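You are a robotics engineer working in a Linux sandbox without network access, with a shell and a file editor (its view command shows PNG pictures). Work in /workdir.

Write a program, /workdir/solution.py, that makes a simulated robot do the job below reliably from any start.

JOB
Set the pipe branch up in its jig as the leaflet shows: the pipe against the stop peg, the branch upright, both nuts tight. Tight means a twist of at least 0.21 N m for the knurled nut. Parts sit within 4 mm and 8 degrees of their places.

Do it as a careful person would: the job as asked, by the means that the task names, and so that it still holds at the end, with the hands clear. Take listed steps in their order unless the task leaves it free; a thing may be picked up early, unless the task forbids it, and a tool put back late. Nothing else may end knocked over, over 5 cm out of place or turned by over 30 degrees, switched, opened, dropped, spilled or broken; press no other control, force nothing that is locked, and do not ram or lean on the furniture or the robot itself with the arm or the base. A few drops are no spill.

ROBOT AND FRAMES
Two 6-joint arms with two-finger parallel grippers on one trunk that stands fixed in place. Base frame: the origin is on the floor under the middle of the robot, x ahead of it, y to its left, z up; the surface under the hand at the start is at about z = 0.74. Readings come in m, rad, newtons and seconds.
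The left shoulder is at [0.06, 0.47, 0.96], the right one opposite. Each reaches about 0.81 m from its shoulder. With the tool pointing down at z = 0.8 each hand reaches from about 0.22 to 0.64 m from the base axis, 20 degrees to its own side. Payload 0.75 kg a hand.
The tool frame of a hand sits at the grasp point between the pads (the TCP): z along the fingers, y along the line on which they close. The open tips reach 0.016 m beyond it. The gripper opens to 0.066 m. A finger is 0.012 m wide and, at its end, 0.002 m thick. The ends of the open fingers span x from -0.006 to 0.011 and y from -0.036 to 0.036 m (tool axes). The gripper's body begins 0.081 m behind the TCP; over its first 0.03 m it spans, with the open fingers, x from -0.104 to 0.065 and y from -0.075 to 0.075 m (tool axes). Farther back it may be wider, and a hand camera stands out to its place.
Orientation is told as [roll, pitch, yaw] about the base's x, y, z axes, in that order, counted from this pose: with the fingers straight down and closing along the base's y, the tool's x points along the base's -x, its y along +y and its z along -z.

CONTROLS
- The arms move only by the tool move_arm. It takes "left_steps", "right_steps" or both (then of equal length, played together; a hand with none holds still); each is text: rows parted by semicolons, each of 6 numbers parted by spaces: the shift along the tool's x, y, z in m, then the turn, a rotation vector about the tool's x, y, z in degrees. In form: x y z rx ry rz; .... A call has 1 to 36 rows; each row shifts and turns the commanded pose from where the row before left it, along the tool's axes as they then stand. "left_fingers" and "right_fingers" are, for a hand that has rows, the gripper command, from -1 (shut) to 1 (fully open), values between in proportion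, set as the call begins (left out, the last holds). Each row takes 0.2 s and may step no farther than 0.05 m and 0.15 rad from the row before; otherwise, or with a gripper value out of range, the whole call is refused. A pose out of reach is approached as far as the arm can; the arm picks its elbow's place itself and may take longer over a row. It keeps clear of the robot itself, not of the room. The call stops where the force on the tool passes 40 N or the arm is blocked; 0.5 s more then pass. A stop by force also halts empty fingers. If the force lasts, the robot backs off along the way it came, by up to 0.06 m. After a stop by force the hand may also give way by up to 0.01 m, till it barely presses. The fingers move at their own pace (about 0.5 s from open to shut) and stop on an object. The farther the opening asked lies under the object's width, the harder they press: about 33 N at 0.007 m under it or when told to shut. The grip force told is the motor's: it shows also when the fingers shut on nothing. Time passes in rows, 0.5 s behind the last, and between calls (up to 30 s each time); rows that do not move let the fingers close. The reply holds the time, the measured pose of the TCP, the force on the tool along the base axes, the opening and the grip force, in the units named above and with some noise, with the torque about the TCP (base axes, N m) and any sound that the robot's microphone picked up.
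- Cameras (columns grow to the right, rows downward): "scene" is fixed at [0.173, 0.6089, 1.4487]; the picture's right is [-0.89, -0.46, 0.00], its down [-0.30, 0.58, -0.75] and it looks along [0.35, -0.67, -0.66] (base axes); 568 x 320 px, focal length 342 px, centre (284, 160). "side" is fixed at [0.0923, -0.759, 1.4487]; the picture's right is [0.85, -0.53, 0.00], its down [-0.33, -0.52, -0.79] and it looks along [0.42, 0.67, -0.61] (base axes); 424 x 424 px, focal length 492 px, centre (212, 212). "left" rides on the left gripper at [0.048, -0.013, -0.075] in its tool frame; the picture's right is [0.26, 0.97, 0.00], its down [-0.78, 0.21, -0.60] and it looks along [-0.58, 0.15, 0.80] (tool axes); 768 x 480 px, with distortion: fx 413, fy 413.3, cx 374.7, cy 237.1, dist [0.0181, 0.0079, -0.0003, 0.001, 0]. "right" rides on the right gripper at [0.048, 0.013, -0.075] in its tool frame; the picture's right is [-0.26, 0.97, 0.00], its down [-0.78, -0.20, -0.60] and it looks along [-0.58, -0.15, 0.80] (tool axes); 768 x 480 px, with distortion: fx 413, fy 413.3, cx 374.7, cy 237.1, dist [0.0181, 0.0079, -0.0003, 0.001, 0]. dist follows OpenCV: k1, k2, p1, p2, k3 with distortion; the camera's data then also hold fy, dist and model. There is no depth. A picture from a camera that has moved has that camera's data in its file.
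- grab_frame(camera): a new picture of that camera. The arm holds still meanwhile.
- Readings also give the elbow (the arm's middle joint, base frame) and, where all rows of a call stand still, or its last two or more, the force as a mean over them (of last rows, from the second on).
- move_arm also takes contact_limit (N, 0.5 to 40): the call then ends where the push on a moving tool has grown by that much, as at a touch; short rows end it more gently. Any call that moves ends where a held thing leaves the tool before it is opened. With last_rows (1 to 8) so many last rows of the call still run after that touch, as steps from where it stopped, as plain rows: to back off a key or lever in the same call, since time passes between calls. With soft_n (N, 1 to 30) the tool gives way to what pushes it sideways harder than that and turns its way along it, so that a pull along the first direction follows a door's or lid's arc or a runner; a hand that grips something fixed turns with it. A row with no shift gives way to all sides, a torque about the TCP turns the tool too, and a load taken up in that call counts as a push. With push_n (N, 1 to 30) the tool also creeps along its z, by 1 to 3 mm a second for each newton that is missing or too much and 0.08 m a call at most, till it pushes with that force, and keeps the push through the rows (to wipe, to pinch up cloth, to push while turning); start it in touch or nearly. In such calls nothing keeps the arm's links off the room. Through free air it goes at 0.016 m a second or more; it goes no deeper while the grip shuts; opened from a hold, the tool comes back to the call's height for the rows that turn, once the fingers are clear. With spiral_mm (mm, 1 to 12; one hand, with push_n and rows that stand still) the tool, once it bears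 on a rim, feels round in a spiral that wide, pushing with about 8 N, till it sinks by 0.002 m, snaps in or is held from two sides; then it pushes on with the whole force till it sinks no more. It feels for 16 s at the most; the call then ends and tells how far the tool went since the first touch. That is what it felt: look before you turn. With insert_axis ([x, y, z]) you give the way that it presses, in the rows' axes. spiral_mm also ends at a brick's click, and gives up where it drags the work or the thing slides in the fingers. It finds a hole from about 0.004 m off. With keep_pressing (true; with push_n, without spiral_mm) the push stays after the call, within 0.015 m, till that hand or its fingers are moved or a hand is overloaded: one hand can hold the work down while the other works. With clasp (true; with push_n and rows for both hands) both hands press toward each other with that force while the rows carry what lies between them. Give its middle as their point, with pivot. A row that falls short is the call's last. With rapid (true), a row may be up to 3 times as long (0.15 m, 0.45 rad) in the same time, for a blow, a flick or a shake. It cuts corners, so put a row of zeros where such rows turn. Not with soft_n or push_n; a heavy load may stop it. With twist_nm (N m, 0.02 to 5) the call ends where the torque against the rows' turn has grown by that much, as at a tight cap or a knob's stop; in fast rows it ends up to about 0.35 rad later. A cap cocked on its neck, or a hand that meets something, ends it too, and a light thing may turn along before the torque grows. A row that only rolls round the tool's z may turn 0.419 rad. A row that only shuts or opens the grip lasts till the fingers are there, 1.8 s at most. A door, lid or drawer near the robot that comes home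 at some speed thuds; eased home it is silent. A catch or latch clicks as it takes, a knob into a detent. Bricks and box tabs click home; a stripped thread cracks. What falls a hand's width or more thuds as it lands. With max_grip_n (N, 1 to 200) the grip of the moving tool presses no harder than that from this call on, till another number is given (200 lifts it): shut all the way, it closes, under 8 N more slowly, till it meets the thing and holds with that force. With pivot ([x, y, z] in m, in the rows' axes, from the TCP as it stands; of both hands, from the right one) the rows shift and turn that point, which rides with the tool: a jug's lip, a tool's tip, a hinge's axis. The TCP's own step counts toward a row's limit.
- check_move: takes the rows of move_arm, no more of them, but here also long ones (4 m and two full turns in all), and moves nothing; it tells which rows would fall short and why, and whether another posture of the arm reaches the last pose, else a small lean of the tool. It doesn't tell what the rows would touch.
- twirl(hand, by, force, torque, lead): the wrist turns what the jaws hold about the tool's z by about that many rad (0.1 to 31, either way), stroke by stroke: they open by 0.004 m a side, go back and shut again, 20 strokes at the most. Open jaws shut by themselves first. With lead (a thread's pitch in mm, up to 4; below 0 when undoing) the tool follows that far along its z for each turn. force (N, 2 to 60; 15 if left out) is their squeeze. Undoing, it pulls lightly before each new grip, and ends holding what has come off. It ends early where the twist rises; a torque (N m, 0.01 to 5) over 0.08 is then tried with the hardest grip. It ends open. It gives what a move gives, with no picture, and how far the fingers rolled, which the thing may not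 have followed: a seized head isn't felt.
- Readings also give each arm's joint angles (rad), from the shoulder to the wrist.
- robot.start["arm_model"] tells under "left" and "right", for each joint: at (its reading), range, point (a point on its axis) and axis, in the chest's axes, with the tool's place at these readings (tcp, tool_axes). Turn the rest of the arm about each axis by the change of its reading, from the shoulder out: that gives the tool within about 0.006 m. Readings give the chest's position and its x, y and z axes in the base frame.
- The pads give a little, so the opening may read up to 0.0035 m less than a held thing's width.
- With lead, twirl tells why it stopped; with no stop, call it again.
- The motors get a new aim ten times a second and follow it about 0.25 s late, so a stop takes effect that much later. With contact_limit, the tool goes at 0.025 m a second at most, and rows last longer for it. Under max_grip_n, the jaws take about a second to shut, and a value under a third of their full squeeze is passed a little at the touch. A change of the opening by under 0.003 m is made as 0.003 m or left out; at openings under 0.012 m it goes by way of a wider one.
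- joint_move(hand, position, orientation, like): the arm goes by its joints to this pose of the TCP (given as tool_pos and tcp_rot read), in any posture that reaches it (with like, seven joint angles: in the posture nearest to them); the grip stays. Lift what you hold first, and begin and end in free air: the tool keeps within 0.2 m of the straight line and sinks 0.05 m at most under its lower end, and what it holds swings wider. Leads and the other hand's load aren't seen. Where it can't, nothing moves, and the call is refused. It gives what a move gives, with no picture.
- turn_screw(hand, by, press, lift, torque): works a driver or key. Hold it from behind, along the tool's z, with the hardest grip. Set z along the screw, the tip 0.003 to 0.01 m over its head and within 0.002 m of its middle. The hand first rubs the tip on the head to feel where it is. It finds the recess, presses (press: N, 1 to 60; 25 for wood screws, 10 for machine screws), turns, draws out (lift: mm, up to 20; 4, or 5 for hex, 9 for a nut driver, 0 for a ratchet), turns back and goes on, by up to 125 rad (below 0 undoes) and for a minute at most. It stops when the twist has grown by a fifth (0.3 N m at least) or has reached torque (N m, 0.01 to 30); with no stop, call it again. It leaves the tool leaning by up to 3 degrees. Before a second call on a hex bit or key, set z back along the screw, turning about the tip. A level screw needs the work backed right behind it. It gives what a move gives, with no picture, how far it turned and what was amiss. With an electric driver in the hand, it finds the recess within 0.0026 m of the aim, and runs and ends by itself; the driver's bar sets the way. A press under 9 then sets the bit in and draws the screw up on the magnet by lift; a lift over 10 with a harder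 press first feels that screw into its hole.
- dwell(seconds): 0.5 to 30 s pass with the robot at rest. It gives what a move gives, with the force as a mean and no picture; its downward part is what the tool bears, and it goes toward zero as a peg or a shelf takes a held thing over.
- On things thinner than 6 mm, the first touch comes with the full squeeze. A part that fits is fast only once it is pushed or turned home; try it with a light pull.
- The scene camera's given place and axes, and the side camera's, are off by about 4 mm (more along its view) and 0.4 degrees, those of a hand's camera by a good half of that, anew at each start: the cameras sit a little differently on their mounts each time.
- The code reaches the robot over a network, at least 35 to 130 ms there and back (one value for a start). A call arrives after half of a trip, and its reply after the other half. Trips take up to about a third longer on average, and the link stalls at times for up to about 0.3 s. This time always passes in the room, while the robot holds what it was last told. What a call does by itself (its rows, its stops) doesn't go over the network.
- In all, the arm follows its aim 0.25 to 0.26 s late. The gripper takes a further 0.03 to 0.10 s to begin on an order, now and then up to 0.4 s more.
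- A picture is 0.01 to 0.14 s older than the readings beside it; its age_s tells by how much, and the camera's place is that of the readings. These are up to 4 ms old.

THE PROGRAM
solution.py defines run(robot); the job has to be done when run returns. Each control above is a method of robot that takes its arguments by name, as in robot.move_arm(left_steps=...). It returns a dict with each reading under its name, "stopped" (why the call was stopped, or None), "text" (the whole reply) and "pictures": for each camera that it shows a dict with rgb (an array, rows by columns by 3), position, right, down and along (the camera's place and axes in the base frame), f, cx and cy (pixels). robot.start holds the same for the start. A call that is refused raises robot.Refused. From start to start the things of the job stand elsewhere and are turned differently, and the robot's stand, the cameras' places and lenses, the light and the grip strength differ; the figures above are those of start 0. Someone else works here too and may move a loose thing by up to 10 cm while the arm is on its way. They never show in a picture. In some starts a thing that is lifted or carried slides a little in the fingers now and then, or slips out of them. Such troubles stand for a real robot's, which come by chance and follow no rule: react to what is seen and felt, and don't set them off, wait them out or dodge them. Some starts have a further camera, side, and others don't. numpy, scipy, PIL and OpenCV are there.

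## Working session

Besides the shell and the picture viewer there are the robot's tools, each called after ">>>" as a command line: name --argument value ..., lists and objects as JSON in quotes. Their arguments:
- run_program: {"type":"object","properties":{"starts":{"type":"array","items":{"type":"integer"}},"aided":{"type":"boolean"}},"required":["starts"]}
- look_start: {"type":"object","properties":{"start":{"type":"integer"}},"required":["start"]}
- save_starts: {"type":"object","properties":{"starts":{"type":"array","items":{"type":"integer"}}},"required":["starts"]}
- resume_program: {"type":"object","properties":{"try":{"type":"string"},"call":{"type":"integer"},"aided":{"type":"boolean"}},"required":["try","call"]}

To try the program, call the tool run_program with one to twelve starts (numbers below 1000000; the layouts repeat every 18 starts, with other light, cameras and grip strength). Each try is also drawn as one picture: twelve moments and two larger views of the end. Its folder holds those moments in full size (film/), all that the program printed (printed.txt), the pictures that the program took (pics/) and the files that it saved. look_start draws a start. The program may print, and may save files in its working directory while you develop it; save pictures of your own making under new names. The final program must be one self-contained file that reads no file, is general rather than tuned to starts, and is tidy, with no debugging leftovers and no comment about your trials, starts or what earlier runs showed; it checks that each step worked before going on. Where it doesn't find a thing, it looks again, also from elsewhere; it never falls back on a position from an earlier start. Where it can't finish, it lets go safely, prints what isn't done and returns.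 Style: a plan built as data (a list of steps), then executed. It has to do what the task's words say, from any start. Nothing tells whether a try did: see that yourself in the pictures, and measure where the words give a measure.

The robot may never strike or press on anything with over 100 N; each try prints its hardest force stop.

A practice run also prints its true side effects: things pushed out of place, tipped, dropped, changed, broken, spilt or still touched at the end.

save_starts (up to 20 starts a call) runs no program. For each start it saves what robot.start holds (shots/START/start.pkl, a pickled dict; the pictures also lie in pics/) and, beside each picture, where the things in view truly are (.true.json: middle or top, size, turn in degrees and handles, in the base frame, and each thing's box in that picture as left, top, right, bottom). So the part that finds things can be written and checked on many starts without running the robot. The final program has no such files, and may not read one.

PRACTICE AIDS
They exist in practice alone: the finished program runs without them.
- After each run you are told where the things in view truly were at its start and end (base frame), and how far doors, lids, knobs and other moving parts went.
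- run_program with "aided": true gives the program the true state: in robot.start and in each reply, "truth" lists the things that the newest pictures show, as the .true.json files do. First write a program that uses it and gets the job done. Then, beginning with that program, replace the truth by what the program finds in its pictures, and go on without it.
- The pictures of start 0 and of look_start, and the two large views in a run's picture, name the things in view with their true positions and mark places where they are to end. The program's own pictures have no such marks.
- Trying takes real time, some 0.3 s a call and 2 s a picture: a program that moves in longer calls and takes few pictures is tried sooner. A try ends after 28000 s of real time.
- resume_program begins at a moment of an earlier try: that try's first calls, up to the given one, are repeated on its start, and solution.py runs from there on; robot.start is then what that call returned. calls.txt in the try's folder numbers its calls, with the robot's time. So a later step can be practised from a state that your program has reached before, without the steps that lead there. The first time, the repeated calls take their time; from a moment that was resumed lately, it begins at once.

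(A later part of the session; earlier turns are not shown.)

>>> run_program --starts '[200,201,202,203,204,205,206,207,208,209]'

```text
start 200: the program ran to its end; ended at 2076 s after 1008 calls; force stops 0; side effects: none; picture: runs/048_start200/film.png
truly, at the start (base frame, m): vee block middle [0.392, -0.4, 0.757], turned 162.0 degrees; clamp strap middle [0.427, -0.316, 0.745], turned -91.0 degrees; vee block middle [0.566, -0.351, 0.757], turned 152.0 degrees; clamp strap middle [0.576, -0.238, 0.745], turned 92.0 degrees; drilled pipe middle [0.486, -0.325, 0.774], turned -90.0 degrees; stop peg middle [0.608, 0.263, 0.771], turned -173.0 degrees; branch saddle middle [0.409, 0.002, 0.755], turned -28.0 degrees; short branch pipe middle [0.678, 0.207, 0.77], turned 10.0 degrees; pipe flange middle [0.331, 0.214, 0.749], turned 2.0 degrees; knurled nut middle [0.552, 0.238, 0.748], turned 58.0 degrees; knurled nut middle [0.58, 0.338, 0.748], turned 41.0 degrees; square tube leg middle [0.395, 0.795, 0.795], turned -90.0 degrees; square tube leg middle [0.395, 0.885, 0.795], turned -90.0 degrees; cross rib middle [0.57, 0.666, 0.769], turned 0.0 degrees; short apron middle [0.57, 0.632, 0.769], turned 0.0 degrees; square tube leg middle [0.515, 0.49, 0.795], turned -90.0 degrees
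truly, at the end (base frame, m): vee block middle [0.521, 0.088, 0.773], turned 90.0 degrees; clamp strap middle [0.555, 0.049, 0.824], turned -90.0 degrees; vee block middle [0.521, -0.108, 0.773], turned 90.0 degrees; clamp strap middle [0.555, -0.07, 0.824], turned -90.0 degrees; drilled pipe middle [0.521, -0.012, 0.798], turned -90.0 degrees; stop peg middle [0.521, -0.14, 0.773], turned 112.0 degrees; branch saddle middle [0.521, -0.011, 0.826], turned -90.0 degrees; short branch pipe middle [0.521, -0.011, 0.857], turned -6.0 degrees; pipe flange middle [0.521, -0.011, 0.884], turned -180.0 degrees; knurled nut middle [0.557, 0.05, 0.837], turned 48.0 degrees; knurled nut middle [0.557, -0.07, 0.837], turned -11.0 degrees; square tube leg middle [0.515, 0.49, 0.795], turned -90.0 degrees
The pipe branch is set up in its jig.

start 201: the program ran to its end; ended at 1764 s after 848 calls; force stops 0; side effects: none; picture: runs/048_start201/film.png
truly, at the start (base frame, m): vee block middle [0.376, -0.185, 0.757], turned -84.0 degrees; clamp strap middle [0.345, -0.061, 0.745], turned -152.0 degrees; vee block middle [0.688, -0.276, 0.757], turned -105.0 degrees; clamp strap middle [0.549, -0.205, 0.745], turned -116.0 degrees; drilled pipe middle [0.486, -0.325, 0.774], turned -90.0 degrees; stop peg middle [0.589, 0.177, 0.771], turned 38.0 degrees; branch saddle middle [0.67, 0.157, 0.755], turned 113.0 degrees; short branch pipe middle [0.537, 0.222, 0.77], turned 113.0 degrees; pipe flange middle [0.394, 0.072, 0.749], turned -162.0 degrees; knurled nut middle [0.335, 0.191, 0.748], turned 147.0 degrees; knurled nut middle [0.546, 0.297, 0.748], turned 138.0 degrees; square tube leg middle [0.395, 0.795, 0.795], turned -90.0 degrees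; square tube leg middle [0.395, 0.885, 0.795], turned -90.0 degrees; cross rib middle [0.57, 0.666, 0.769], turned 0.0 degrees; short apron middle [0.57, 0.632, 0.769], turned 0.0 degrees; cross rib middle [0.57, 0.598, 0.769], turned 0.0 degrees
truly, at the end (base frame, m): vee block middle [0.521, 0.088, 0.773], turned 90.0 degrees; clamp strap middle [0.555, 0.049, 0.824], turned -89.0 degrees; vee block middle [0.521, -0.108, 0.773], turned -90.0 degrees; clamp strap middle [0.554, -0.07, 0.824], turned -90.0 degrees; drilled pipe middle [0.521, -0.012, 0.798], turned -90.0 degrees; stop peg middle [0.521, -0.14, 0.773], turned 34.0 degrees; branch saddle middle [0.521, -0.012, 0.826], turned 90.0 degrees; short branch pipe middle [0.521, -0.011, 0.857], turned 113.0 degrees; pipe flange middle [0.521, -0.011, 0.884], turned -180.0 degrees; knurled nut middle [0.557, 0.05, 0.837], turned -136.0 degrees; knurled nut middle [0.557, -0.07, 0.837], turned 122.0 degrees; square tube leg middle [0.515, 0.49, 0.795], turned -90.0 degrees
The pipe branch is set up in its jig.

start 202: the program ran to its end; ended at 1867 s after 814 calls; force stops 0; side effects: none; picture: runs/048_start202/film.png
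truly, at the start (base frame, m): vee block middle [0.721, -0.332, 0.757], turned 16.0 degrees; clamp strap middle [0.715, -0.442, 0.745], turned 7.0 degrees; vee block middle [0.583, -0.326, 0.757], turned -111.0 degrees; clamp strap middle [0.65, -0.156, 0.745], turned -6.0 degrees; drilled pipe middle [0.399, -0.197, 0.761], turned -94.0 degrees; stop peg middle [0.582, 0.249, 0.771], turned 114.0 degrees; branch saddle middle [0.52, 0.267, 0.755], turned -113.0 degrees; short branch pipe middle [0.647, 0.13, 0.77], turned 41.0 degrees; pipe flange middle [0.369, 0.103, 0.749], turned -81.0 degrees; knurled nut middle [0.578, 0.314, 0.748], turned 175.0 degrees; knurled nut middle [0.348, 0.286, 0.748], turned -87.0 degrees; scrap tray middle [0.531, -0.5, 0.754], turned -90.0 degrees
truly, at the end (base frame, m): vee block middle [0.521, -0.058, 0.773], turned 90.0 degrees; clamp strap middle [0.554, 0.1, 0.824], turned -90.0 degrees; vee block middle [0.521, 0.138, 0.773], turned -90.0 degrees; clamp strap middle [0.555, -0.021, 0.824], turned -90.0 degrees; drilled pipe middle [0.521, 0.039, 0.798], turned -90.0 degrees; stop peg middle [0.521, -0.089, 0.773], turned 55.0 degrees; branch saddle middle [0.521, 0.04, 0.826], turned -90.0 degrees; short branch pipe middle [0.521, 0.039, 0.857], turned 116.0 degrees; pipe flange middle [0.522, 0.039, 0.884], turned 0.0 degrees; knurled nut middle [0.557, 0.1, 0.837], turned 162.0 degrees; knurled nut middle [0.557, -0.02, 0.837], turned -176.0 degrees; square tube leg middle [0.515, 0.54, 0.795], turned -90.0 degrees; scrap tray middle [0.531, -0.5, 0.754], turned -90.0 degrees
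The pipe branch is set up in its jig.

start 203: the program ran to its end; ended at 2262 s after 1065 calls; force stops 0; side effects: none; picture: runs/048_start203/film.png
truly, at the start (base frame, m): vee block middle [0.32, 0.022, 0.757], turned -1.0 degrees; clamp strap middle [0.714, -0.251, 0.745], turned -94.0 degrees; vee block middle [0.405, 0.036, 0.757], turned 174.0 degrees; clamp strap middle [0.555, -0.311, 0.745], turned 27.0 degrees; drilled pipe middle [0.459, -0.285, 0.767], turned -10.0 degrees; stop peg middle [0.641, 0.269, 0.771], turned 131.0 degrees; branch saddle middle [0.313, 0.221, 0.755], turned 92.0 degrees; short branch pipe middle [0.546, 0.273, 0.77], turned 128.0 degrees; pipe flange middle [0.472, 0.383, 0.749], turned 149.0 degrees; knurled nut middle [0.407, 0.176, 0.748], turned -159.0 degrees; knurled nut middle [0.597, 0.27, 0.748], turned 94.0 degrees
truly, at the end (base frame, m): vee block middle [0.521, 0.138, 0.773], turned 90.0 degrees; clamp strap middle [0.555, -0.02, 0.824], turned -90.0 degrees; vee block middle [0.521, -0.058, 0.773], turned 90.0 degrees; clamp strap middle [0.555, 0.099, 0.824], turned -90.0 degrees; drilled pipe middle [0.521, 0.039, 0.798], turned 90.0 degrees; stop peg middle [0.521, -0.089, 0.773], turned 101.0 degrees; branch saddle middle [0.521, 0.039, 0.826], turned -89.0 degrees; short branch pipe middle [0.521, 0.039, 0.857], turned 99.0 degrees; pipe flange middle [0.521, 0.039, 0.884], turned 180.0 degrees; knurled nut middle [0.557, -0.02, 0.837], turned -77.0 degrees; knurled nut middle [0.557, 0.1, 0.837], turned 78.0 degrees; square tube leg middle [0.515, 0.54, 0.795], turned -90.0 degrees; scrap tray middle [0.531, -0.5, 0.754], turned -90.0 degrees
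The pipe branch is set up in its jig.

start 204: the program ran to its end; ended at 1900 s after 869 calls; force stops 0; side effects: none; picture: runs/048_start204/film.png
truly, at the start (base frame, m): vee block middle [0.424, -0.202, 0.757], turned -101.0 degrees; clamp strap middle [0.667, -0.277, 0.745], turned 60.0 degrees; vee block middle [0.398, -0.052, 0.757], turned 118.0 degrees; clamp strap middle [0.616, -0.361, 0.745], turned 68.0 degrees; drilled pipe middle [0.44, -0.422, 0.762], turned 91.0 degrees; stop peg middle [0.556, 0.192, 0.771], turned -25.0 degrees; branch saddle middle [0.654, 0.151, 0.755], turned -167.0 degrees; short branch pipe middle [0.495, 0.227, 0.77], turned 47.0 degrees; pipe flange middle [0.398, 0.078, 0.749], turned 82.0 degrees; knurled nut middle [0.329, 0.047, 0.748], turned 135.0 degrees; knurled nut middle [0.52, 0.316, 0.748], turned 11.0 degrees
truly, at the end (base frame, m): vee block middle [0.521, -0.108, 0.773], turned -90.0 degrees; clamp strap middle [0.555, 0.049, 0.824], turned -89.0 degrees; vee block middle [0.521, 0.088, 0.773], turned 90.0 degrees; clamp strap middle [0.555, -0.069, 0.824], turned -91.0 degrees; drilled pipe middle [0.521, -0.011, 0.798], turned 90.0 degrees; stop peg middle [0.521, -0.139, 0.773], turned -11.0 degrees; branch saddle middle [0.521, -0.011, 0.826], turned -91.0 degrees; short branch pipe middle [0.521, -0.011, 0.857], turned 1.0 degrees; pipe flange middle [0.521, -0.011, 0.884], turned 0.0 degrees; knurled nut middle [0.557, -0.07, 0.837], turned 134.0 degrees; knurled nut middle [0.557, 0.05, 0.837], turned 63.0 degrees; square tube leg middle [0.515, 0.49, 0.795], turned -90.0 degrees
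The pipe branch is set up in its jig.

start 205: the program ran to its end; ended at 1833 s after 847 calls; force stops 0; side effects: none; picture: runs/048_start205/film.png
truly, at the start (base frame, m): vee block middle [0.338, -0.061, 0.757], turned 12.0 degrees; clamp strap middle [0.517, -0.352, 0.745], turned 87.0 degrees; vee block middle [0.587, -0.27, 0.757], turned 18.0 degrees; clamp strap middle [0.346, -0.4, 0.745], turned 89.0 degrees; drilled pipe middle [0.434, -0.427, 0.767], turned 173.0 degrees; stop peg middle [0.505, 0.195, 0.771], turned 85.0 degrees; branch saddle middle [0.601, 0.098, 0.755], turned 156.0 degrees; short branch pipe middle [0.59, -0.003, 0.77], turned 105.0 degrees; pipe flange middle [0.695, 0.186, 0.749], turned -71.0 degrees; knurled nut middle [0.26, 0.009, 0.748], turned 145.0 degrees; knurled nut middle [0.344, 0.257, 0.748], turned -133.0 degrees; leaflet middle [0.741, -0.175, 0.873], turned -90.0 degrees
truly, at the end (base frame, m): vee block middle [0.471, 0.038, 0.773], turned 90.0 degrees; clamp strap middle [0.504, -0.12, 0.824], turned -90.0 degrees; vee block middle [0.471, -0.158, 0.773], turned 90.0 degrees; clamp strap middle [0.505, 0.001, 0.824], turned -90.0 degrees; drilled pipe middle [0.471, -0.062, 0.798], turned 90.0 degrees; stop peg middle [0.471, -0.19, 0.773], turned 91.0 degrees; branch saddle middle [0.471, -0.061, 0.826], turned 90.0 degrees; short branch pipe middle [0.471, -0.061, 0.857], turned 27.0 degrees; pipe flange middle [0.47, -0.061, 0.884], turned -90.0 degrees; knurled nut middle [0.507, 0.0, 0.837], turned 44.0 degrees; knurled nut middle [0.507, -0.12, 0.837], turned 105.0 degrees; square tube leg middle [0.465, 0.44, 0.795], turned -90.0 degrees; square tube leg middle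 [0.345, 0.745, 0.795], turned -90.0 degrees; short apron middle [0.52, 0.514, 0.769], turned 0.0 degrees; cross rib middle [0.52, 0.548, 0.769], turned 0.0 degrees; square tube leg middle [0.555, 0.44, 0.795], turned -90.0 degrees
The pipe branch is set up in its jig.

start 206: the program ran to its end; ended at 1720 s after 817 calls; force stops 0; side effects: none; picture: runs/048_start206/film.png
truly, at the start (base frame, m): vee block middle [0.682, -0.307, 0.757], turned -173.0 degrees; clamp strap middle [0.341, -0.168, 0.745], turned -88.0 degrees; vee block middle [0.348, -0.049, 0.757], turned 145.0 degrees; clamp strap middle [0.755, -0.335, 0.745], turned -5.0 degrees; drilled pipe middle [0.495, -0.364, 0.764], turned 19.0 degrees; stop peg middle [0.546, 0.215, 0.771], turned -43.0 degrees; branch saddle middle [0.397, 0.226, 0.755], turned -29.0 degrees; short branch pipe middle [0.505, 0.281, 0.77], turned 56.0 degrees; pipe flange middle [0.575, 0.373, 0.749], turned 116.0 degrees; knurled nut middle [0.327, 0.066, 0.748], turned -97.0 degrees; knurled nut middle [0.49, 0.36, 0.748], turned 43.0 degrees
truly, at the end (base frame, m): vee block middle [0.521, -0.108, 0.773], turned -90.0 degrees; clamp strap middle [0.555, -0.07, 0.824], turned -90.0 degrees; vee block middle [0.521, 0.088, 0.773], turned 90.0 degrees; clamp strap middle [0.555, 0.05, 0.824], turned -89.0 degrees; drilled pipe middle [0.521, -0.012, 0.798], turned -90.0 degrees; stop peg middle [0.521, -0.14, 0.773], turned -40.0 degrees; branch saddle middle [0.521, -0.012, 0.826], turned -90.0 degrees; short branch pipe middle [0.521, -0.011, 0.857], turned -6.0 degrees; pipe flange middle [0.52, -0.011, 0.884], turned 0.0 degrees; knurled nut middle [0.557, -0.07,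 0.837], turned -99.0 degrees; knurled nut middle [0.557, 0.05, 0.837], turned -11.0 degrees; square tube leg middle [0.515, 0.49, 0.795], turned -90.0 degrees
The pipe branch is set up in its jig.

start 207: the program ran to its end; ended at 1866 s after 895 calls; force stops 0; side effects: none; picture: runs/048_start207/film.png
truly, at the start (base frame, m): vee block middle [0.712, -0.378, 0.757], turned 95.0 degrees; clamp strap middle [0.395, -0.147, 0.745], turned -71.0 degrees; vee block middle [0.397, -0.288, 0.757], turned -173.0 degrees; clamp strap middle [0.571, -0.259, 0.745], turned 93.0 degrees; drilled pipe middle [0.486, -0.325, 0.774], turned -90.0 degrees; stop peg middle [0.581, 0.216, 0.771], turned 95.0 degrees; branch saddle middle [0.356, 0.016, 0.755], turned -130.0 degrees; short branch pipe middle [0.475, 0.268, 0.77], turned -104.0 degrees; pipe flange middle [0.382, 0.273, 0.749], turned -68.0 degrees; knurled nut middle [0.414, 0.102, 0.748], turned 143.0 degrees; knurled nut middle [0.534, 0.363, 0.748], turned -65.0 degrees
truly, at the end (base frame, m): vee block middle [0.521, -0.108, 0.773], turned 90.0 degrees; clamp strap middle [0.555, -0.07, 0.824], turned -90.0 degrees; vee block middle [0.521, 0.088, 0.773], turned -90.0 degrees; clamp strap middle [0.554, 0.05, 0.824], turned -89.0 degrees; drilled pipe middle [0.521, -0.011, 0.798], turned -90.0 degrees; stop peg middle [0.521, -0.139, 0.773], turned 109.0 degrees; branch saddle middle [0.521, -0.011, 0.826], turned -90.0 degrees; short branch pipe middle [0.521, -0.011, 0.857], turned -164.0 degrees; pipe flange middle [0.521, -0.011, 0.884], turned -180.0 degrees; knurled nut middle [0.557, 0.05, 0.837], turned 135.0 degrees; knurled nut middle [0.557, -0.07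, 0.837], turned -96.0 degrees; square tube leg middle [0.515, 0.49, 0.795], turned -90.0 degrees; scrap tray middle [0.531, -0.55, 0.754], turned -90.0 degrees
The pipe branch is set up in its jig.

start 208: the program ran to its end; ended at 267 s after 170 calls; force stops 0; side effects: none; picture: runs/048_start208/film.png
truly, at the start (base frame, m): vee block middle [0.33, -0.11, 0.757], turned 53.0 degrees; clamp strap middle [0.669, -0.294, 0.745], turned -170.0 degrees; vee block middle [0.304, -0.32, 0.757], turned -170.0 degrees; clamp strap middle [0.57, -0.449, 0.745], turned -101.0 degrees; drilled pipe middle [0.58, -0.35, 0.767], turned -87.0 degrees; stop peg middle [0.582, 0.258, 0.771], turned -36.0 degrees; branch saddle middle [0.317, 0.269, 0.755], turned -109.0 degrees; short branch pipe middle [0.656, 0.162, 0.77], turned 156.0 degrees; pipe flange middle [0.479, 0.257, 0.749], turned 33.0 degrees; knurled nut middle [0.343, 0.065, 0.748], turned 130.0 degrees; knurled nut middle [0.519, 0.36, 0.748], turned 132.0 degrees
truly, at the end (base frame, m): vee block middle [0.521, -0.108, 0.773], turned 90.0 degrees; clamp strap middle [0.669, -0.294, 0.745], turned -170.0 degrees; vee block middle [0.256, -0.388, 0.757], turned -174.0 degrees; clamp strap middle [0.57, -0.449, 0.745], turned -101.0 degrees; drilled pipe middle [0.58, -0.35, 0.767], turned -87.0 degrees; stop peg middle [0.582, 0.258, 0.771], turned -36.0 degrees; branch saddle middle [0.317, 0.269, 0.755], turned -109.0 degrees; short branch pipe middle [0.656, 0.162, 0.77], turned 156.0 degrees; pipe flange middle [0.479, 0.257, 0.749], turned 33.0 degrees; knurled nut middle [0.343, 0.065, 0.748], turned 130.0 degrees; knurled nut middle [0.519, 0.36, 0.748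], turned 132.0 degrees; square tube leg middle [0.515, 0.49, 0.795], turned -90.0 degrees; scrap tray middle [0.531, -0.55, 0.754], turned -90.0 degrees
Stopped: no vee block is to be seen.
Not done: left vee block, stop peg, pipe, saddle, right strap, left strap, right nut, left nut, branch pipe, flange.

start 209: the program ran to its end; ended at 2072 s after 983 calls; force stops 0; side effects: none; picture: runs/048_start209/film.png
truly, at the start (base frame, m): vee block middle [0.547, -0.273, 0.757], turned 6.0 degrees; clamp strap middle [0.423, -0.17, 0.745], turned -14.0 degrees; vee block middle [0.675, -0.334, 0.757], turned -58.0 degrees; clamp strap middle [0.653, -0.423, 0.745], turned -85.0 degrees; drilled pipe middle [0.456, -0.375, 0.764], turned -170.0 degrees; stop peg middle [0.577, 0.24, 0.771], turned -172.0 degrees; branch saddle middle [0.503, 0.334, 0.755], turned -140.0 degrees; short branch pipe middle [0.519, 0.179, 0.77], turned -177.0 degrees; pipe flange middle [0.387, 0.078, 0.749], turned -151.0 degrees; knurled nut middle [0.33, 0.161, 0.748], turned -159.0 degrees; knurled nut middle [0.34, 0.29, 0.748], turned 35.0 degrees
truly, at the end (base frame, m): vee block middle [0.521, 0.088, 0.773], turned 90.0 degrees; clamp strap middle [0.555, -0.069, 0.824], turned -90.0 degrees; vee block middle [0.521, -0.108, 0.773], turned -90.0 degrees; clamp strap middle [0.555, 0.05, 0.824], turned -90.0 degrees; drilled pipe middle [0.521, -0.011, 0.798], turned -90.0 degrees; stop peg middle [0.521, -0.139, 0.773], turned -169.0 degrees; branch saddle middle [0.521, -0.011, 0.826], turned -90.0 degrees; short branch pipe middle [0.521, -0.011, 0.857], turned -163.0 degrees; pipe flange middle [0.521, -0.011, 0.884], turned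 180.0 degrees; knurled nut middle [0.557, -0.07, 0.837], turned -142.0 degrees; knurled nut middle [0.557, 0.05, 0.837], turned -1.0 degrees; square tube leg middle [0.515, 0.49, 0.795], turned -90.0 degrees
The pipe branch is set up in its jig.
```

```bash
cd /workdir; cat src/70_bench.py; ls runs/048_start208/pics | wc -l; ls runs/048_start208/pics | grep png | tr '\n' ' '
```

```text
# ---------------------------------------------------------------- the bench: getting about and finding things

TABLE_HEIGHT = 0.74
# Points of the table, in the base frame, that the left hand looks at; the right takes their mirror images.
SURVEY = [(0.36, 0.2), (0.33, 0.0), (0.55, 0.0), (0.62, 0.2), (0.58, 0.42), (0.42, 0.45), (0.28, 0.38)]
SIGHT = unit(np.array([0, -0.27, 1]))       # a line of sight that the fingers leave free, in the camera's frame
SHELF_FRONT, SHELF_TOP = 0.175, 0.115       # the robot's own shelf, ahead of its middle and above the table
MOUNT_RADIUS = 0.22                         # how far from its shoulder an arm's own mount may be taken for a part
FRONT = np.array([[0.29, -0.35], [0.42, 0.35]])     # the strip, in the base frame, where parts are handed over


class GiveUp(Exception):
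    """The job cannot be finished."""


class Part:
    """A part with its place on the jig, and what is believed of its pose: in the world, or in the hand."""

    def __init__(self, kind, place, belief):
        self.kind, self.place, self.guess = kind, place, belief.add(np.eye(4), doubt(1, 1))
        self.holder = None
        self.found = False

    @property
    def at(self):
        return self.guess.value if self.holder is None else self.holder.hand @ self.guess.value

    @property
    def body(self):
        return self.kind.shape, self.at


def lying_doubt(kind, at, scale=1.0):
    """How far a part that was spotted by its colour may be from that pose; off the table it may also lean."""
    if kind is PIPE:
        return scale ** 2 * doubt([5, 3, 5], [10, 3, 2])
    level, spin = inverse(at) @ shift(*carry(at, kind.shape.middle)), 20 if kind is SADDLE and scale > 0.5 else 7
    if carry(at, kind.shape.skin)[:, 2].min() > 8 * MM:
        return scale ** 2 * doubt(3, [5, 5, spin], level)
    return scale ** 2 * doubt([3, 3, 1], [0.7, 0.7, spin], level)


def rests_at(kind, place):
    """The ways in which a part can lie at a place, on the table or on the jig's plate."""
    on_plate = ((place > JIG.box[0]) & (place < JIG.box[1]))[:2].all()
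    return at_mm(z=PLATE_TOP * on_plate) @ kind.rests


def untried(kind, leads, tried, count=3):
    """The first few leads that lie apart from the places tried, to which theirs are added."""
    for lead in leads:
        place = carry(lead, kind.shape.middle)[:2]
        if count and all(np.linalg.norm(place - other) > 0.025 for other in tried):
            count -= 1
            tried.append(place)
            yield lead


class Bench:
    """Both arms, and what they have seen of the table."""

    def __init__(self, robot):
        self.robot, self.belief = robot, Belief()
        self.base = self.belief.add(shift(-0.5, 0.02, -TABLE_HEIGHT), doubt([50, 60, 3], [0.3, 0.3, 2]))
        self.arms = [Arm(robot, name, self.belief, self.base) for name in ("right", "left")]
        self.active = None
        self.fitted = []            # the parts that sit in the jig
        self.overview = []          # the views of the last survey
        self.tried = {}             # for each kind, the places of the leads from it that have been followed
        self.claimed = []           # the bodies of the parts that were found in it
        self.clutter = Ground.of_bodies([])
        self.jig = Ground.of_bodies(self.bodies())

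    def bodies(self, but=None):
        return [(JIG, np.eye(4))] + [part.body for part in self.fitted if part is not but]

    def chart(self):
        """Maps what is known to be in the way: the jig with the parts in it, and the robot's shelf."""
        shelf = Ground(SHELF_TOP * (CELLS[..., 0] < self.base.value[0, 3] + SHELF_FRONT))
        self.jig = shelf.plus(Ground.of_bodies([(JIG, np.eye(4))] + [(p.kind.shape, p.place) for p in self.fitted]))

    # getting about

    def park(self, arm):
        home = self.base.value @ shift(*arm.shoulder[:2], 1.1) @ shift(0.2) @ TOOL_DOWN
        self.go(arm, home)

    def use(self, arm):
        if self.active not in (None, arm):
            self.park(self.active)
        self.active = arm

    def travel(self, arm, goal, fingers=None):
        self.use(arm)
        self.go(arm, goal, fingers)

    def go(self, arm, goal, fingers=None):
        """Takes the hand to a pose by the lowest way that is clear."""
        ground = self.clutter.plus(self.jig)
        points = [HAND_POINTS, finger_points(arm.opening)]
        if arm.load:
            points.append(carry(arm.load.guess.value, some(arm.load.kind.shape.skin, 150)))
        end = arm.joints_for(goal)
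        if np.isnan(end).any():
            raise Trouble("the place is out of reach")
        ways = []
        for height, reach in ((0, 1), (0.1, 0.58), (0.14, 0.57), (0.18, 0.55), (0.24, 0.48), (0.32, 0.35)):
            stops = [q for q in (self.raised(arm, h, height, reach) for h in (arm.hand, goal))
                     if height and not np.isnan(q).any()] + [end]
            hands = np.array([arm.hand_at(q) for q in (arm.joints, *arm.path_through(stops))])
            swept = placed(hands, np.vstack(points))
            depth = np.array([ground.depth(swept, margin * MM) for margin in (0, 9, 18)])
            gone = np.r_[0, np.cumsum(np.linalg.norm(np.diff(hands[:, :3, 3], axis=0), axis=1))]
            allowed = np.maximum(depth[:, :1] - 0.4 * gone, depth[:, -1:] - 0.4 * (gone[-1] - gone))
            fall = max(height - 0.18, 0) * bool(arm.load)
            ways.append(((depth - np.maximum(allowed, -0.03)).max() + 0.15 * fall, stops))
            if ways[-1][0] < 4 * MM:
                break
        arm.swing(min(ways, key=lambda way: way[0])[1], fingers=fingers)

    def raised(self, arm, hand, height, reach):
        """The joints with the hand at least so high and its wrist at most so far from the shoulder."""
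        hand = shift(z=max(height - hand[2, 3], 0)) @ hand
        out = carry(hand, -HAND * UP) - carry(self.base.value, arm.shoulder)
        excess = np.hypot(*out[:2]) - np.sqrt(max(reach ** 2 - out[2] ** 2, 0.04))
        return arm.joints_for(shift(*-max(excess, 0) * unit(out[:2])) @ hand)

    # looking

    def snap(self, arm):
        return View(arm, self.robot.grab_frame(camera=arm.name)["pictures"][arm.name])

    def look(self, arm, *parts):
        """Takes a picture and learns from the jig and from these parts; returns their fits."""
        view = self.snap(arm)
        others = [part for part in (*self.fitted, arm.load, *parts) if part]
        view.check_jig([part.body for part in dict.fromkeys(others)])
        return [view.check_part(part, [(JIG, np.eye(4))] + [p.body for p in dict.fromkeys(others) if p is not part], 3)
                for part in parts]

    def viewpoint(self, arm, target, distance, tilt, aside):
        """The pose, nearest to a wanted tilt and bearing, from which the camera looks at a point."""
        spot = carry(arm.mount.value, distance * SIGHT)
        bearing = np.arctan2(*arm.outwards(target)[1::-1])
        choices = np.array(list(product(np.arange(-20, 60, 4), np.arange(-80, 81, 10)))) * DEG
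        hands = np.array([shift(*target) @ rot_z(bearing + b) @ rot_y(-t) @ TOOL_DOWN @ shift(*-spot)
                          for t, b in choices])
        points = placed(hands, np.vstack([HAND_POINTS, finger_points(WIDEST)]))
        cost = (np.abs(choices - [tilt, aside]) @ [1, 0.6] + 10 * (arm.room(hands) < 0.04)
                + 10 * (self.jig.depth(points, 21 * MM) > -0.025)
                + 10 * np.clip(self.clutter.depth(points, 21 * MM) + 0.025, 0, 0.2))
        return hands[cost.argmin()], cost.min()

    def overlook(self, arm, target, distance, tilt, aside):
        hand, cost = self.viewpoint(arm, target, distance, tilt, aside)
        if cost > 10:
            return []
        try:
            self.travel(arm, hand, WIDEST)
        except Trouble:
            return []
        view = self.snap(arm)
        view.check_mount()
        return [view]

    def study(self, target, distance, tilt=10 * DEG, asides=(-35 * DEG, 35 * DEG)):
        """Views of a point from several sides, by the arm that is best placed."""
        arm = min(self.arms, key=lambda a: sum(self.viewpoint(a, target, distance, tilt, b)[1] for b in asides)
                  - 0.5 * (a is self.active))
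        views = []
        for aside in asides:
            for view in self.overlook(arm, target, distance, tilt, aside):
                view.check_jig([part.body for part in self.fitted])
                views.append(view)
        return views

    def side_views(self, part):
        """Close views from low down, which show how a part lies and which way the saddle's mouth runs."""
        return self.study(carry(part.at, part.kind.shape.middle), 0.17, 35 * DEG)

    def calibrate(self, views):
        """Learns from views of the jig where one arm's camera truly is; tells whether they then agree."""
        screens = [part.body for part in self.fitted]
        covers = [plate_step(view.resume())[1] for view in views]
        views = [views[k] for k in np.argsort(covers)[::-1] if covers[k] > 0.25]
        unsure = self.belief.cov.copy()
        for view in views:
            if view.resume().discover_jig(plate_step(view)[0]).good:
                view.check_jig(screens)
        self.belief.cov = unsure
        return sum(view.resume().check_jig(screens).good for view in views) >= max(2, 0.6 * len(views))

    def survey(self, aside=0.0):
        """Looks the whole table over with both hands; tells whether both have found their bearings."""
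        self.overview, self.tried, self.claimed = [], {}, []
        for arm in sorted(self.arms, key=lambda a: a is not self.active):
            targets = carry(self.base.value, [(x, -arm.sign * y, TABLE_HEIGHT) for x, y in SURVEY])
            views = [view for target in targets for view in self.overlook(arm, target, 0.43, -20 * DEG, aside)]
            if not arm.calibrated:
                arm.wood = wood_colour(views)
                arm.calibrated = self.calibrate(views)
            self.overview += views
        for view in self.overview:
            view.resume().check_jig([part.body for part in self.fitted], 3)
        self.clutter = Ground.of_views(self.overview, self.bodies())
        self.chart()
        return all(arm.calibrated for arm in self.arms)

    # finding parts

    @property
    def work_area(self):
        return np.maximum(WORK_AREA, [self.base.value[0, 3] + SHELF_FRONT, -1])

    def leads(self, kind, views, area, rests, claimed=()):
        """Likely poses of a kind of part, the best first."""
        stain = Stain(views, kind.tint, [*claimed, *(part.body for part in self.fitted)])
        found = [lead for rest in rests for lead in likely_poses(stain, kind, rest, area, 10)]
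        return [at for score, at in sorted(found, key=lambda lead: -lead[0]) if score > 0.3
                and all(np.linalg.norm(arm.outwards(at[:3, 3])) > MOUNT_RADIUS for arm in self.arms)]

    def shown(self, part, views):
        """Learns from the views where a part is; tells how clearly they show its edges, 1 being usual."""
        fits = [view.resume().check_part(part, self.bodies(but=part), 2) for view in views]
        fits = [found for found in fits if found.count >= 20]
        return sum(f.support * f.count for f in fits) / max(sum(f.count for f in fits), 1) / part.kind.clarity

    def credible(self, part, views, edges):
        """Whether a fit with edges so clear is borne out by the part's tint, and by bare table round it."""
        kind, known = part.kind, [*self.bodies(), part.body]
        inside = carry(part.at, some(kind.shape.skin, 400))[None]
        ring = carry(part.at, kind.shape.halo)[None] * [1, 1, 0]
        fill = Stain(views, kind.tint).overall(inside) - Stain(views, kind.tint, known).overall(ring)
        table, seen = Stain(views, "wood", known).counts(ring)
        stands_free = table.sum() > 0.72 * seen.sum() or seen.mean() < 0.3
        return edges > (0.6 if stands_free else 0.78) and edges + fill > 1.2

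    def rivals(self, kind, views, poses, scale, shape=None):
        """How well the views support a part near each of the poses, and the poses to which each view draws it."""
        fits = [[view.resume().try_pose(shape or kind.shape, at, lying_doubt(kind, at, scale), self.bodies())
                 for at in poses] for view in views]
        return (np.array([[f.score for f in row] for row in fits]).sum(0),
                np.array([[view.camera @ f.at for f in row] for view, row in zip(views, fits)]))

    def ends_of_pipe(self, views, drawn):
        """The best of the poses to which single views drew the pipe, or of others along its axis."""
        def best_of(poses):
            return poses[self.rivals(PIPE, views, poses, 0.3)[0].argmax()]

        slid = [best_of(drawn.reshape(-1, 4, 4))] @ np.array([at_mm(x) for x in range(-72, 73, 18)])
        scores, drawn = self.rivals(PIPE, views, slid, 1)
        return best_of(np.vstack([slid[[4]], *drawn[:, np.argsort(-scores)[:2]]]))

    def identify(self, part, views, lead):
        """Fits a part to the views near a lead, lying in any way; tells by how much that way beats the others."""
        kind, middle = part.kind, carry(lead, part.kind.shape.middle)
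        area = middle[:2] + np.array([[-1], [1]]) * max(0.03, 0.55 * kind.shape.radius)
        poses = [lead] + [at for rest in rests_at(kind, middle) for at in self.leads(kind, views, area, [rest])[:2]]
        scores, drawn = self.rivals(kind, views, poses, 1)
        best = poses[scores.argmax()]
        margin = scores.max() - scores[[abs(lean(at) - lean(best)) > 1 for at in poses]].max(initial=0)
        if kind is PIPE:
            best, margin = self.ends_of_pipe(views, drawn), np.inf
        self.belief.reset(part.guess, best, lying_doubt(kind, best))
        edges = self.shown(part, views)
        if len(kind.lookalikes) > 1:
            poses = part.at @ kind.lookalikes
            best = poses[self.rivals(kind, views, poses, 0.7, PIPE_HOLE if kind is PIPE else None)[0].argmax()]
            self.belief.reset(part.guess, best, lying_doubt(kind, best, 0.7))
            edges = self.shown(part, views)
        return margin if self.credible(part, views, edges) else None

    def inspect(self, part, lead):
        """Looks closely at a lead, and from lower down if it is in doubt; returns the views if they show the part."""
        shape = part.kind.shape
        views = self.study(carry(lead, shape.middle), max(0.26, 2.7 * shape.radius))
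        margin = self.identify(part, views, lead) if views else None
        if margin is not None and (margin < 20 or part.kind is SADDLE):
            margin = self.identify(part, views + self.side_views(part), part.at)
        return None if margin is None else views

    def surveyed(self, kind, rests):
        """The best leads from the last survey that have not been followed yet."""
        leads = self.leads(kind, self.overview, self.work_area, rests, self.claimed)
        return untried(kind, leads, self.tried.setdefault(kind.name, []))

    def search(self, part):
        """Leads from ever wider searches."""
        kind = part.kind
        if not part.found:
            yield from self.surveyed(kind, kind.rests[:1])
        else:
            middle = carry(part.at, kind.shape.middle) * [1, 1, 0]
            yield part.at
            views = self.study(middle, 0.38, -10 * DEG, np.array([-45, 0, 45]) * DEG)
            for area, rests in ((middle[:2] + np.array([[-0.16], [0.16]]), kind.rests),
                                (JIG.box[:, :2], rests_at(kind, JIG.middle))):
                yield from untried(kind, self.leads(kind, views, area, rests), [])
        for aside in (0, 35 * DEG):
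            self.survey(aside)
            yield from self.surveyed(kind, kind.rests)
            yield from self.surveyed(kind, rests_at(kind, JIG.middle))

    def find(self, part):
        """Locates a loose part; returns close views of it."""
        for lead in self.search(part):
            views = self.inspect(part, lead)
            if views:
                if not part.found:
                    self.claimed.append(part.body)
                part.found = True
                return views
        raise GiveUp(f"no {part.kind.name} is to be seen")
136
000_left.png 000_right.png 000_scene.png 000_side.png 008_right.png 010_right.png 012_right.png 015_right.png 017_right.png 019_right.png 022_right.png 026_left.png 028_left.png 031_left.png 033_left.png 035_left.png 038_left.png 040_left.png 043_left.png 045_left.png 049_right.png 052_right.png 058_right.png 060_right.png 063_right.png 089_right.png 095_right.png 098_right.png 100_right.png 103_right.png 105_right.png 113_right.png 115_right.png 118_right.png 120_right.png 122_right.png 125_right.png 127_right.png 129_right.png 132_right.png 134_right.png 136_right.png 138_right.png 140_right.png 143_right.png 146_left.png 148_left.png 150_left.png 153_left.png 155_left.png 157_left.png 159_left.png 162_left.png 164_left.png 166_left.png 168_left.png 170_left.png 172_left.png 175_left.png 178_right.png 180_right.png 182_right.png 184_right.png 187_right.png 189_right.png 191_right.png 193_right.png 196_right.png 
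```

View /workdir/runs/048_start208/film.png

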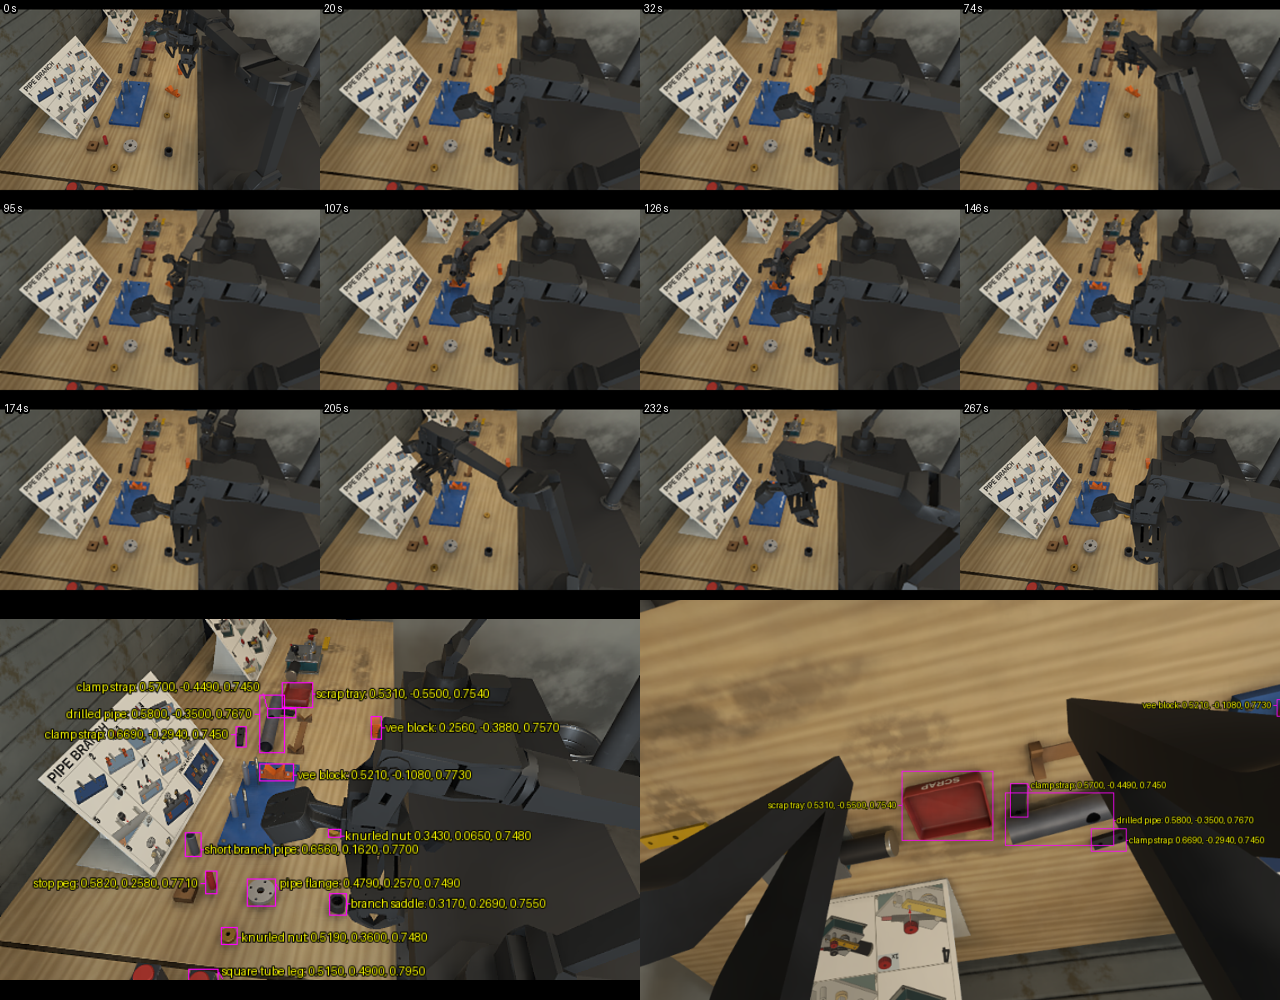

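```bash
cd /workdir; python - <<'EOF'
import cv2,numpy as np
fs=['113','115','118','125','127','129']
ims=[cv2.resize(cv2.imread(f'runs/048_start208/pics/{f}_right.png'),None,fx=.6,fy=.6) for f in fs]
cv2.imwrite('v/m208.png',np.vstack([np.hstack(ims[:3]),np.hstack(ims[3:])]))
EOF
cat src/50_search.py; sed -n '/def side_views/q;p' /dev/null; grep -n "WORK_AREA" src/*.py
```

```text
# ---------------------------------------------------------------- finding things by their colour

# Colours are told against the table's wood, as Picture.colours gives them.
HUES = {"wood": (0, 0), "orange": (0.56, -0.55), "red": (0.9, 0.28), "grey": (-0.16, 0.3), "brass": (0.07, -0.42),
        "blue": (-0.6, 0.74), "brown": (0.15, -0.06)}
TINTS = {"orange": ("orange", -3, 3), "red": ("red", -3, 3), "brass": ("brass", -3, 3), "blue": ("blue", -3, 3),
         "grey": ("grey", -3, 0.25), "dark": ("grey", -3, -0.2), "light": ("grey", -0.55, 3), "wood": ("wood", -3, 3)}
WORK_AREA = np.array([[-0.29, -0.54], [0.33, 0.48]])


def wood_colour(views):
    pictures = [view.picture for view in views]
    colours = np.vstack([p.colours[::4, ::4][p.open_view[::4, ::4] > 0] for p in pictures]).astype(np.float32)
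    return np.median(colours[(colours[:, 0] - colours[:, 1] > 0.25) & (colours[:, 2] > 3.7)], axis=0)


def tinted(view, tint):
    """How far each pixel of a view has a tint."""
    hue, darkest, lightest = TINTS[tint]
    colours = view.picture.colours - view.arm.wood
    near = {name: 1 / ((colours[..., 0] - a) ** 2 + (colours[..., 1] - b) ** 2 + 0.003) ** 3
            for name, (a, b) in HUES.items()}
    shade = np.clip(np.minimum(colours[..., 2] - darkest, lightest - colours[..., 2]) / 0.3 + 0.5, 0, 1)
    return near[hue] / sum(near.values()) * shade


class Stain:
    """How much of a tint a set of views shows at points of the world, but for known bodies."""

    def __init__(self, views, tint, known=(), trim=1):
        self.views, self.masks = views, []
        for view in views:
            seen = view.picture.open_view.copy()
            for shape, at in known:
                pixels = view.picture.project(carry(inverse(view.camera) @ at, shape.skin))
                if pixels.min() > -1e4:
                    outline = cv2.convexHull(np.rint(pixels).astype(np.int32))
                    cv2.fillConvexPoly(seen, outline, 0)
                    cv2.polylines(seen, [outline], True, 0, 9)
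            mask = cv2.erode(tinted(view, tint), np.ones((trim, trim), np.uint8))
            self.masks.append(np.dstack([mask * seen, seen]).astype(np.float32))

    def counts(self, points):
        """For each point, how many views show the tint there and how many show the point at all."""
        total = 0
        for view, mask in zip(self.views, self.masks):
            pixels = view.picture.project(carry(inverse(view.camera), points)).astype(np.float32)
            total = total + cv2.remap(mask, pixels, None, cv2.INTER_NEAREST)
        return total[..., 0], total[..., 1]

    def share(self, points):
        showing, seen = self.counts(points)
        return showing / (seen + 0.2)

    def overall(self, points):
        showing, seen = self.counts(points)
        return showing.sum() / (seen.sum() + 1)


def laid(spots, points):
    """The points as they lie at each of the spots (x, y, heading)."""
    c, s = np.cos(spots[:, 2:]), np.sin(spots[:, 2:])
    x, y, z = points.T
    return np.stack([spots[:, :1] + c * x - s * y, spots[:, 1:2] + s * x + c * y, z + 0 * c], -1)


def climb(score, spots, reach, count):
    """Takes the best spots that lie apart and improves each by trial; returns them with their scores."""
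    rng = np.random.default_rng(0)
    picked = []
    for spot in spots[np.argsort(-score(spots))[:300]]:
        if len(picked) < count and all(np.hypot(*(spot - other)[:2]) > 2.5 * reach[0] for other in picked):
            picked.append(spot)
    picked = np.array(picked)
    for width in (1, 0.7, 0.5, 0.3, 0.2):
        trials = picked[:, None] + width * np.vstack([np.zeros(3), rng.normal(size=(24, 3))]) * reach
        scores = score(trials.reshape(-1, 3)).reshape(len(picked), -1)
        picked = trials[np.arange(len(picked)), scores.argmax(1)]
    return picked, scores.max(1)


def plate_step(view):
    """The step that lays the jig's plate over the blue patch in a view, and how well it then covers it."""
    stain = Stain([view], "blue")
    top = JIG.skin[np.abs(JIG.skin[:, 2] - PLATE_TOP * MM) < 1.5 * MM]
    top = some(top, 250)

    def score(spots):
        blue, seen = stain.counts(laid(spots, top))
        return (2 * blue - seen).mean(1)

    spots = np.random.default_rng(0).uniform(-1, 1, (3000, 3)) * [0.15, 0.2, 0.25]
    spots, scores = climb(score, spots, np.array([0.012, 0.012, 0.08]), 4)
    x, y, angle = spots[scores.argmax()]
    return np.array([x, y, 0, 0, 0, angle]), scores.max()


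def table_grid(area, step):
    return np.stack(np.meshgrid(*(np.arange(a, b, step) for a, b in area.T), indexing="ij"), -1)


def filling(stain, kind, rest, spots):
    """How well the tint fills a part, resting like this at each of the spots, and ends round it."""
    inside, halo = some(carry(rest, kind.shape.skin), 60), carry(rest, kind.shape.halo)
    halo = some(halo[halo[:, 2] > inside[:, 2].min()], 60)
    return stain.share(laid(spots, inside)).mean(1) - stain.share(laid(spots, halo)).mean(1)


def likely_poses(stain, kind, rest, area, count):
    """Poses in the area, with their scores, at which a part that rests like this would explain the tint."""
    middle = carry(rest, kind.shape.middle)
    cells = table_grid(area, 6 * MM)
    cells = some(cells[stain.share(np.dstack([cells, np.full(cells.shape[:2], middle[2])])) > 0.4], 500)
    if not len(cells):
        return []
    headings = np.arange(1 if lean(rest) % np.pi < 0.1 and np.ptp(kind.shape.box[:, :2], axis=0).std() < MM else 12)
    spots = np.array([(*(cell - carry(rot_z(a), middle)[:2]), a) for cell in cells for a in headings * 30 * DEG])
    reach = np.array([0.005, 0.005, 0.15 * (len(headings) > 1)])
    spots, scores = climb(partial(filling, stain, kind, rest), spots, reach, count)
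    return [(value, shift(x, y) @ rot_z(angle) @ rest) for (x, y, angle), value in zip(spots, scores)]


# ---------------------------------------------------------------- what stands on the table

MAP_AREA = np.array([[-0.36, -0.66], [0.45, 0.6]])
CELL = 3 * MM
CELLS = table_grid(MAP_AREA, CELL)


class Ground:
    """A map of how high things stand on the table."""

    def __init__(self, heights):
        self.heights, self.widened = heights.astype(np.float32), {}

    @staticmethod
    def cells(points):
        index = np.rint((points[..., :2] - MAP_AREA[0]) / CELL).astype(int)
        return tuple(np.clip(index[..., k], 0, CELLS.shape[k] - 1) for k in (0, 1))

    @classmethod
    def of_bodies(cls, bodies):
        heights = np.zeros(CELLS.shape[:2])
        for shape, at in bodies:
            points = carry(at, shape.skin)
            np.maximum.at(heights, cls.cells(points), points[:, 2])
        return cls(heights)

    @classmethod
    def of_views(cls, views, known, top=0.27):
        """Whatever is not table in any view is taken to stand there, as high as that goes on."""
        bare = Stain(views, "wood", known, trim=5)
        heights = np.zeros(CELLS.shape[:2])
        standing = np.ones(heights.shape, bool)
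        for z in np.r_[np.arange(0.002, 0.06, 0.005), np.arange(0.06, top, 0.015)]:
            if not standing.any():
                break
            points = np.c_[CELLS[standing], np.full(standing.sum(), z)]
            points = np.resize(points, (len(points) // 1000 + 1, 1000, 3))
            free, seen = (c.ravel()[:standing.sum()] for c in bare.counts(points))
            standing[standing] = (free < 0.5 + 0.1 * seen) & (seen > (0.5 if z < 0.1 else -1))
            heights[standing] = z
        return cls(cv2.medianBlur(heights.astype(np.float32), 3))

    def wider(self, margin):
        if margin not in self.widened:
            size = 2 * round(margin / CELL) + 1
            self.widened[margin] = cv2.dilate(self.heights, cv2.getStructuringElement(cv2.MORPH_ELLIPSE, (size, size)))
        return self.widened[margin]

    def plus(self, other):
        return Ground(np.maximum(self.heights, other.heights))

    def without(self, body):
        return Ground(self.heights * (Ground.of_bodies([body]).wider(12 * MM) == 0))

    def depth(self, points, margin):
        """How deep the lowest of each row of points lies in the ground, widened by a margin."""
        return (self.wider(margin)[self.cells(points)] - points[..., 2]).max(-1)
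src/50_search.py:10:WORK_AREA = np.array([[-0.29, -0.54], [0.33, 0.48]])
src/70_bench.py:215:        return np.maximum(WORK_AREA, [self.base.value[0, 3] + SHELF_FRONT, -1])
```

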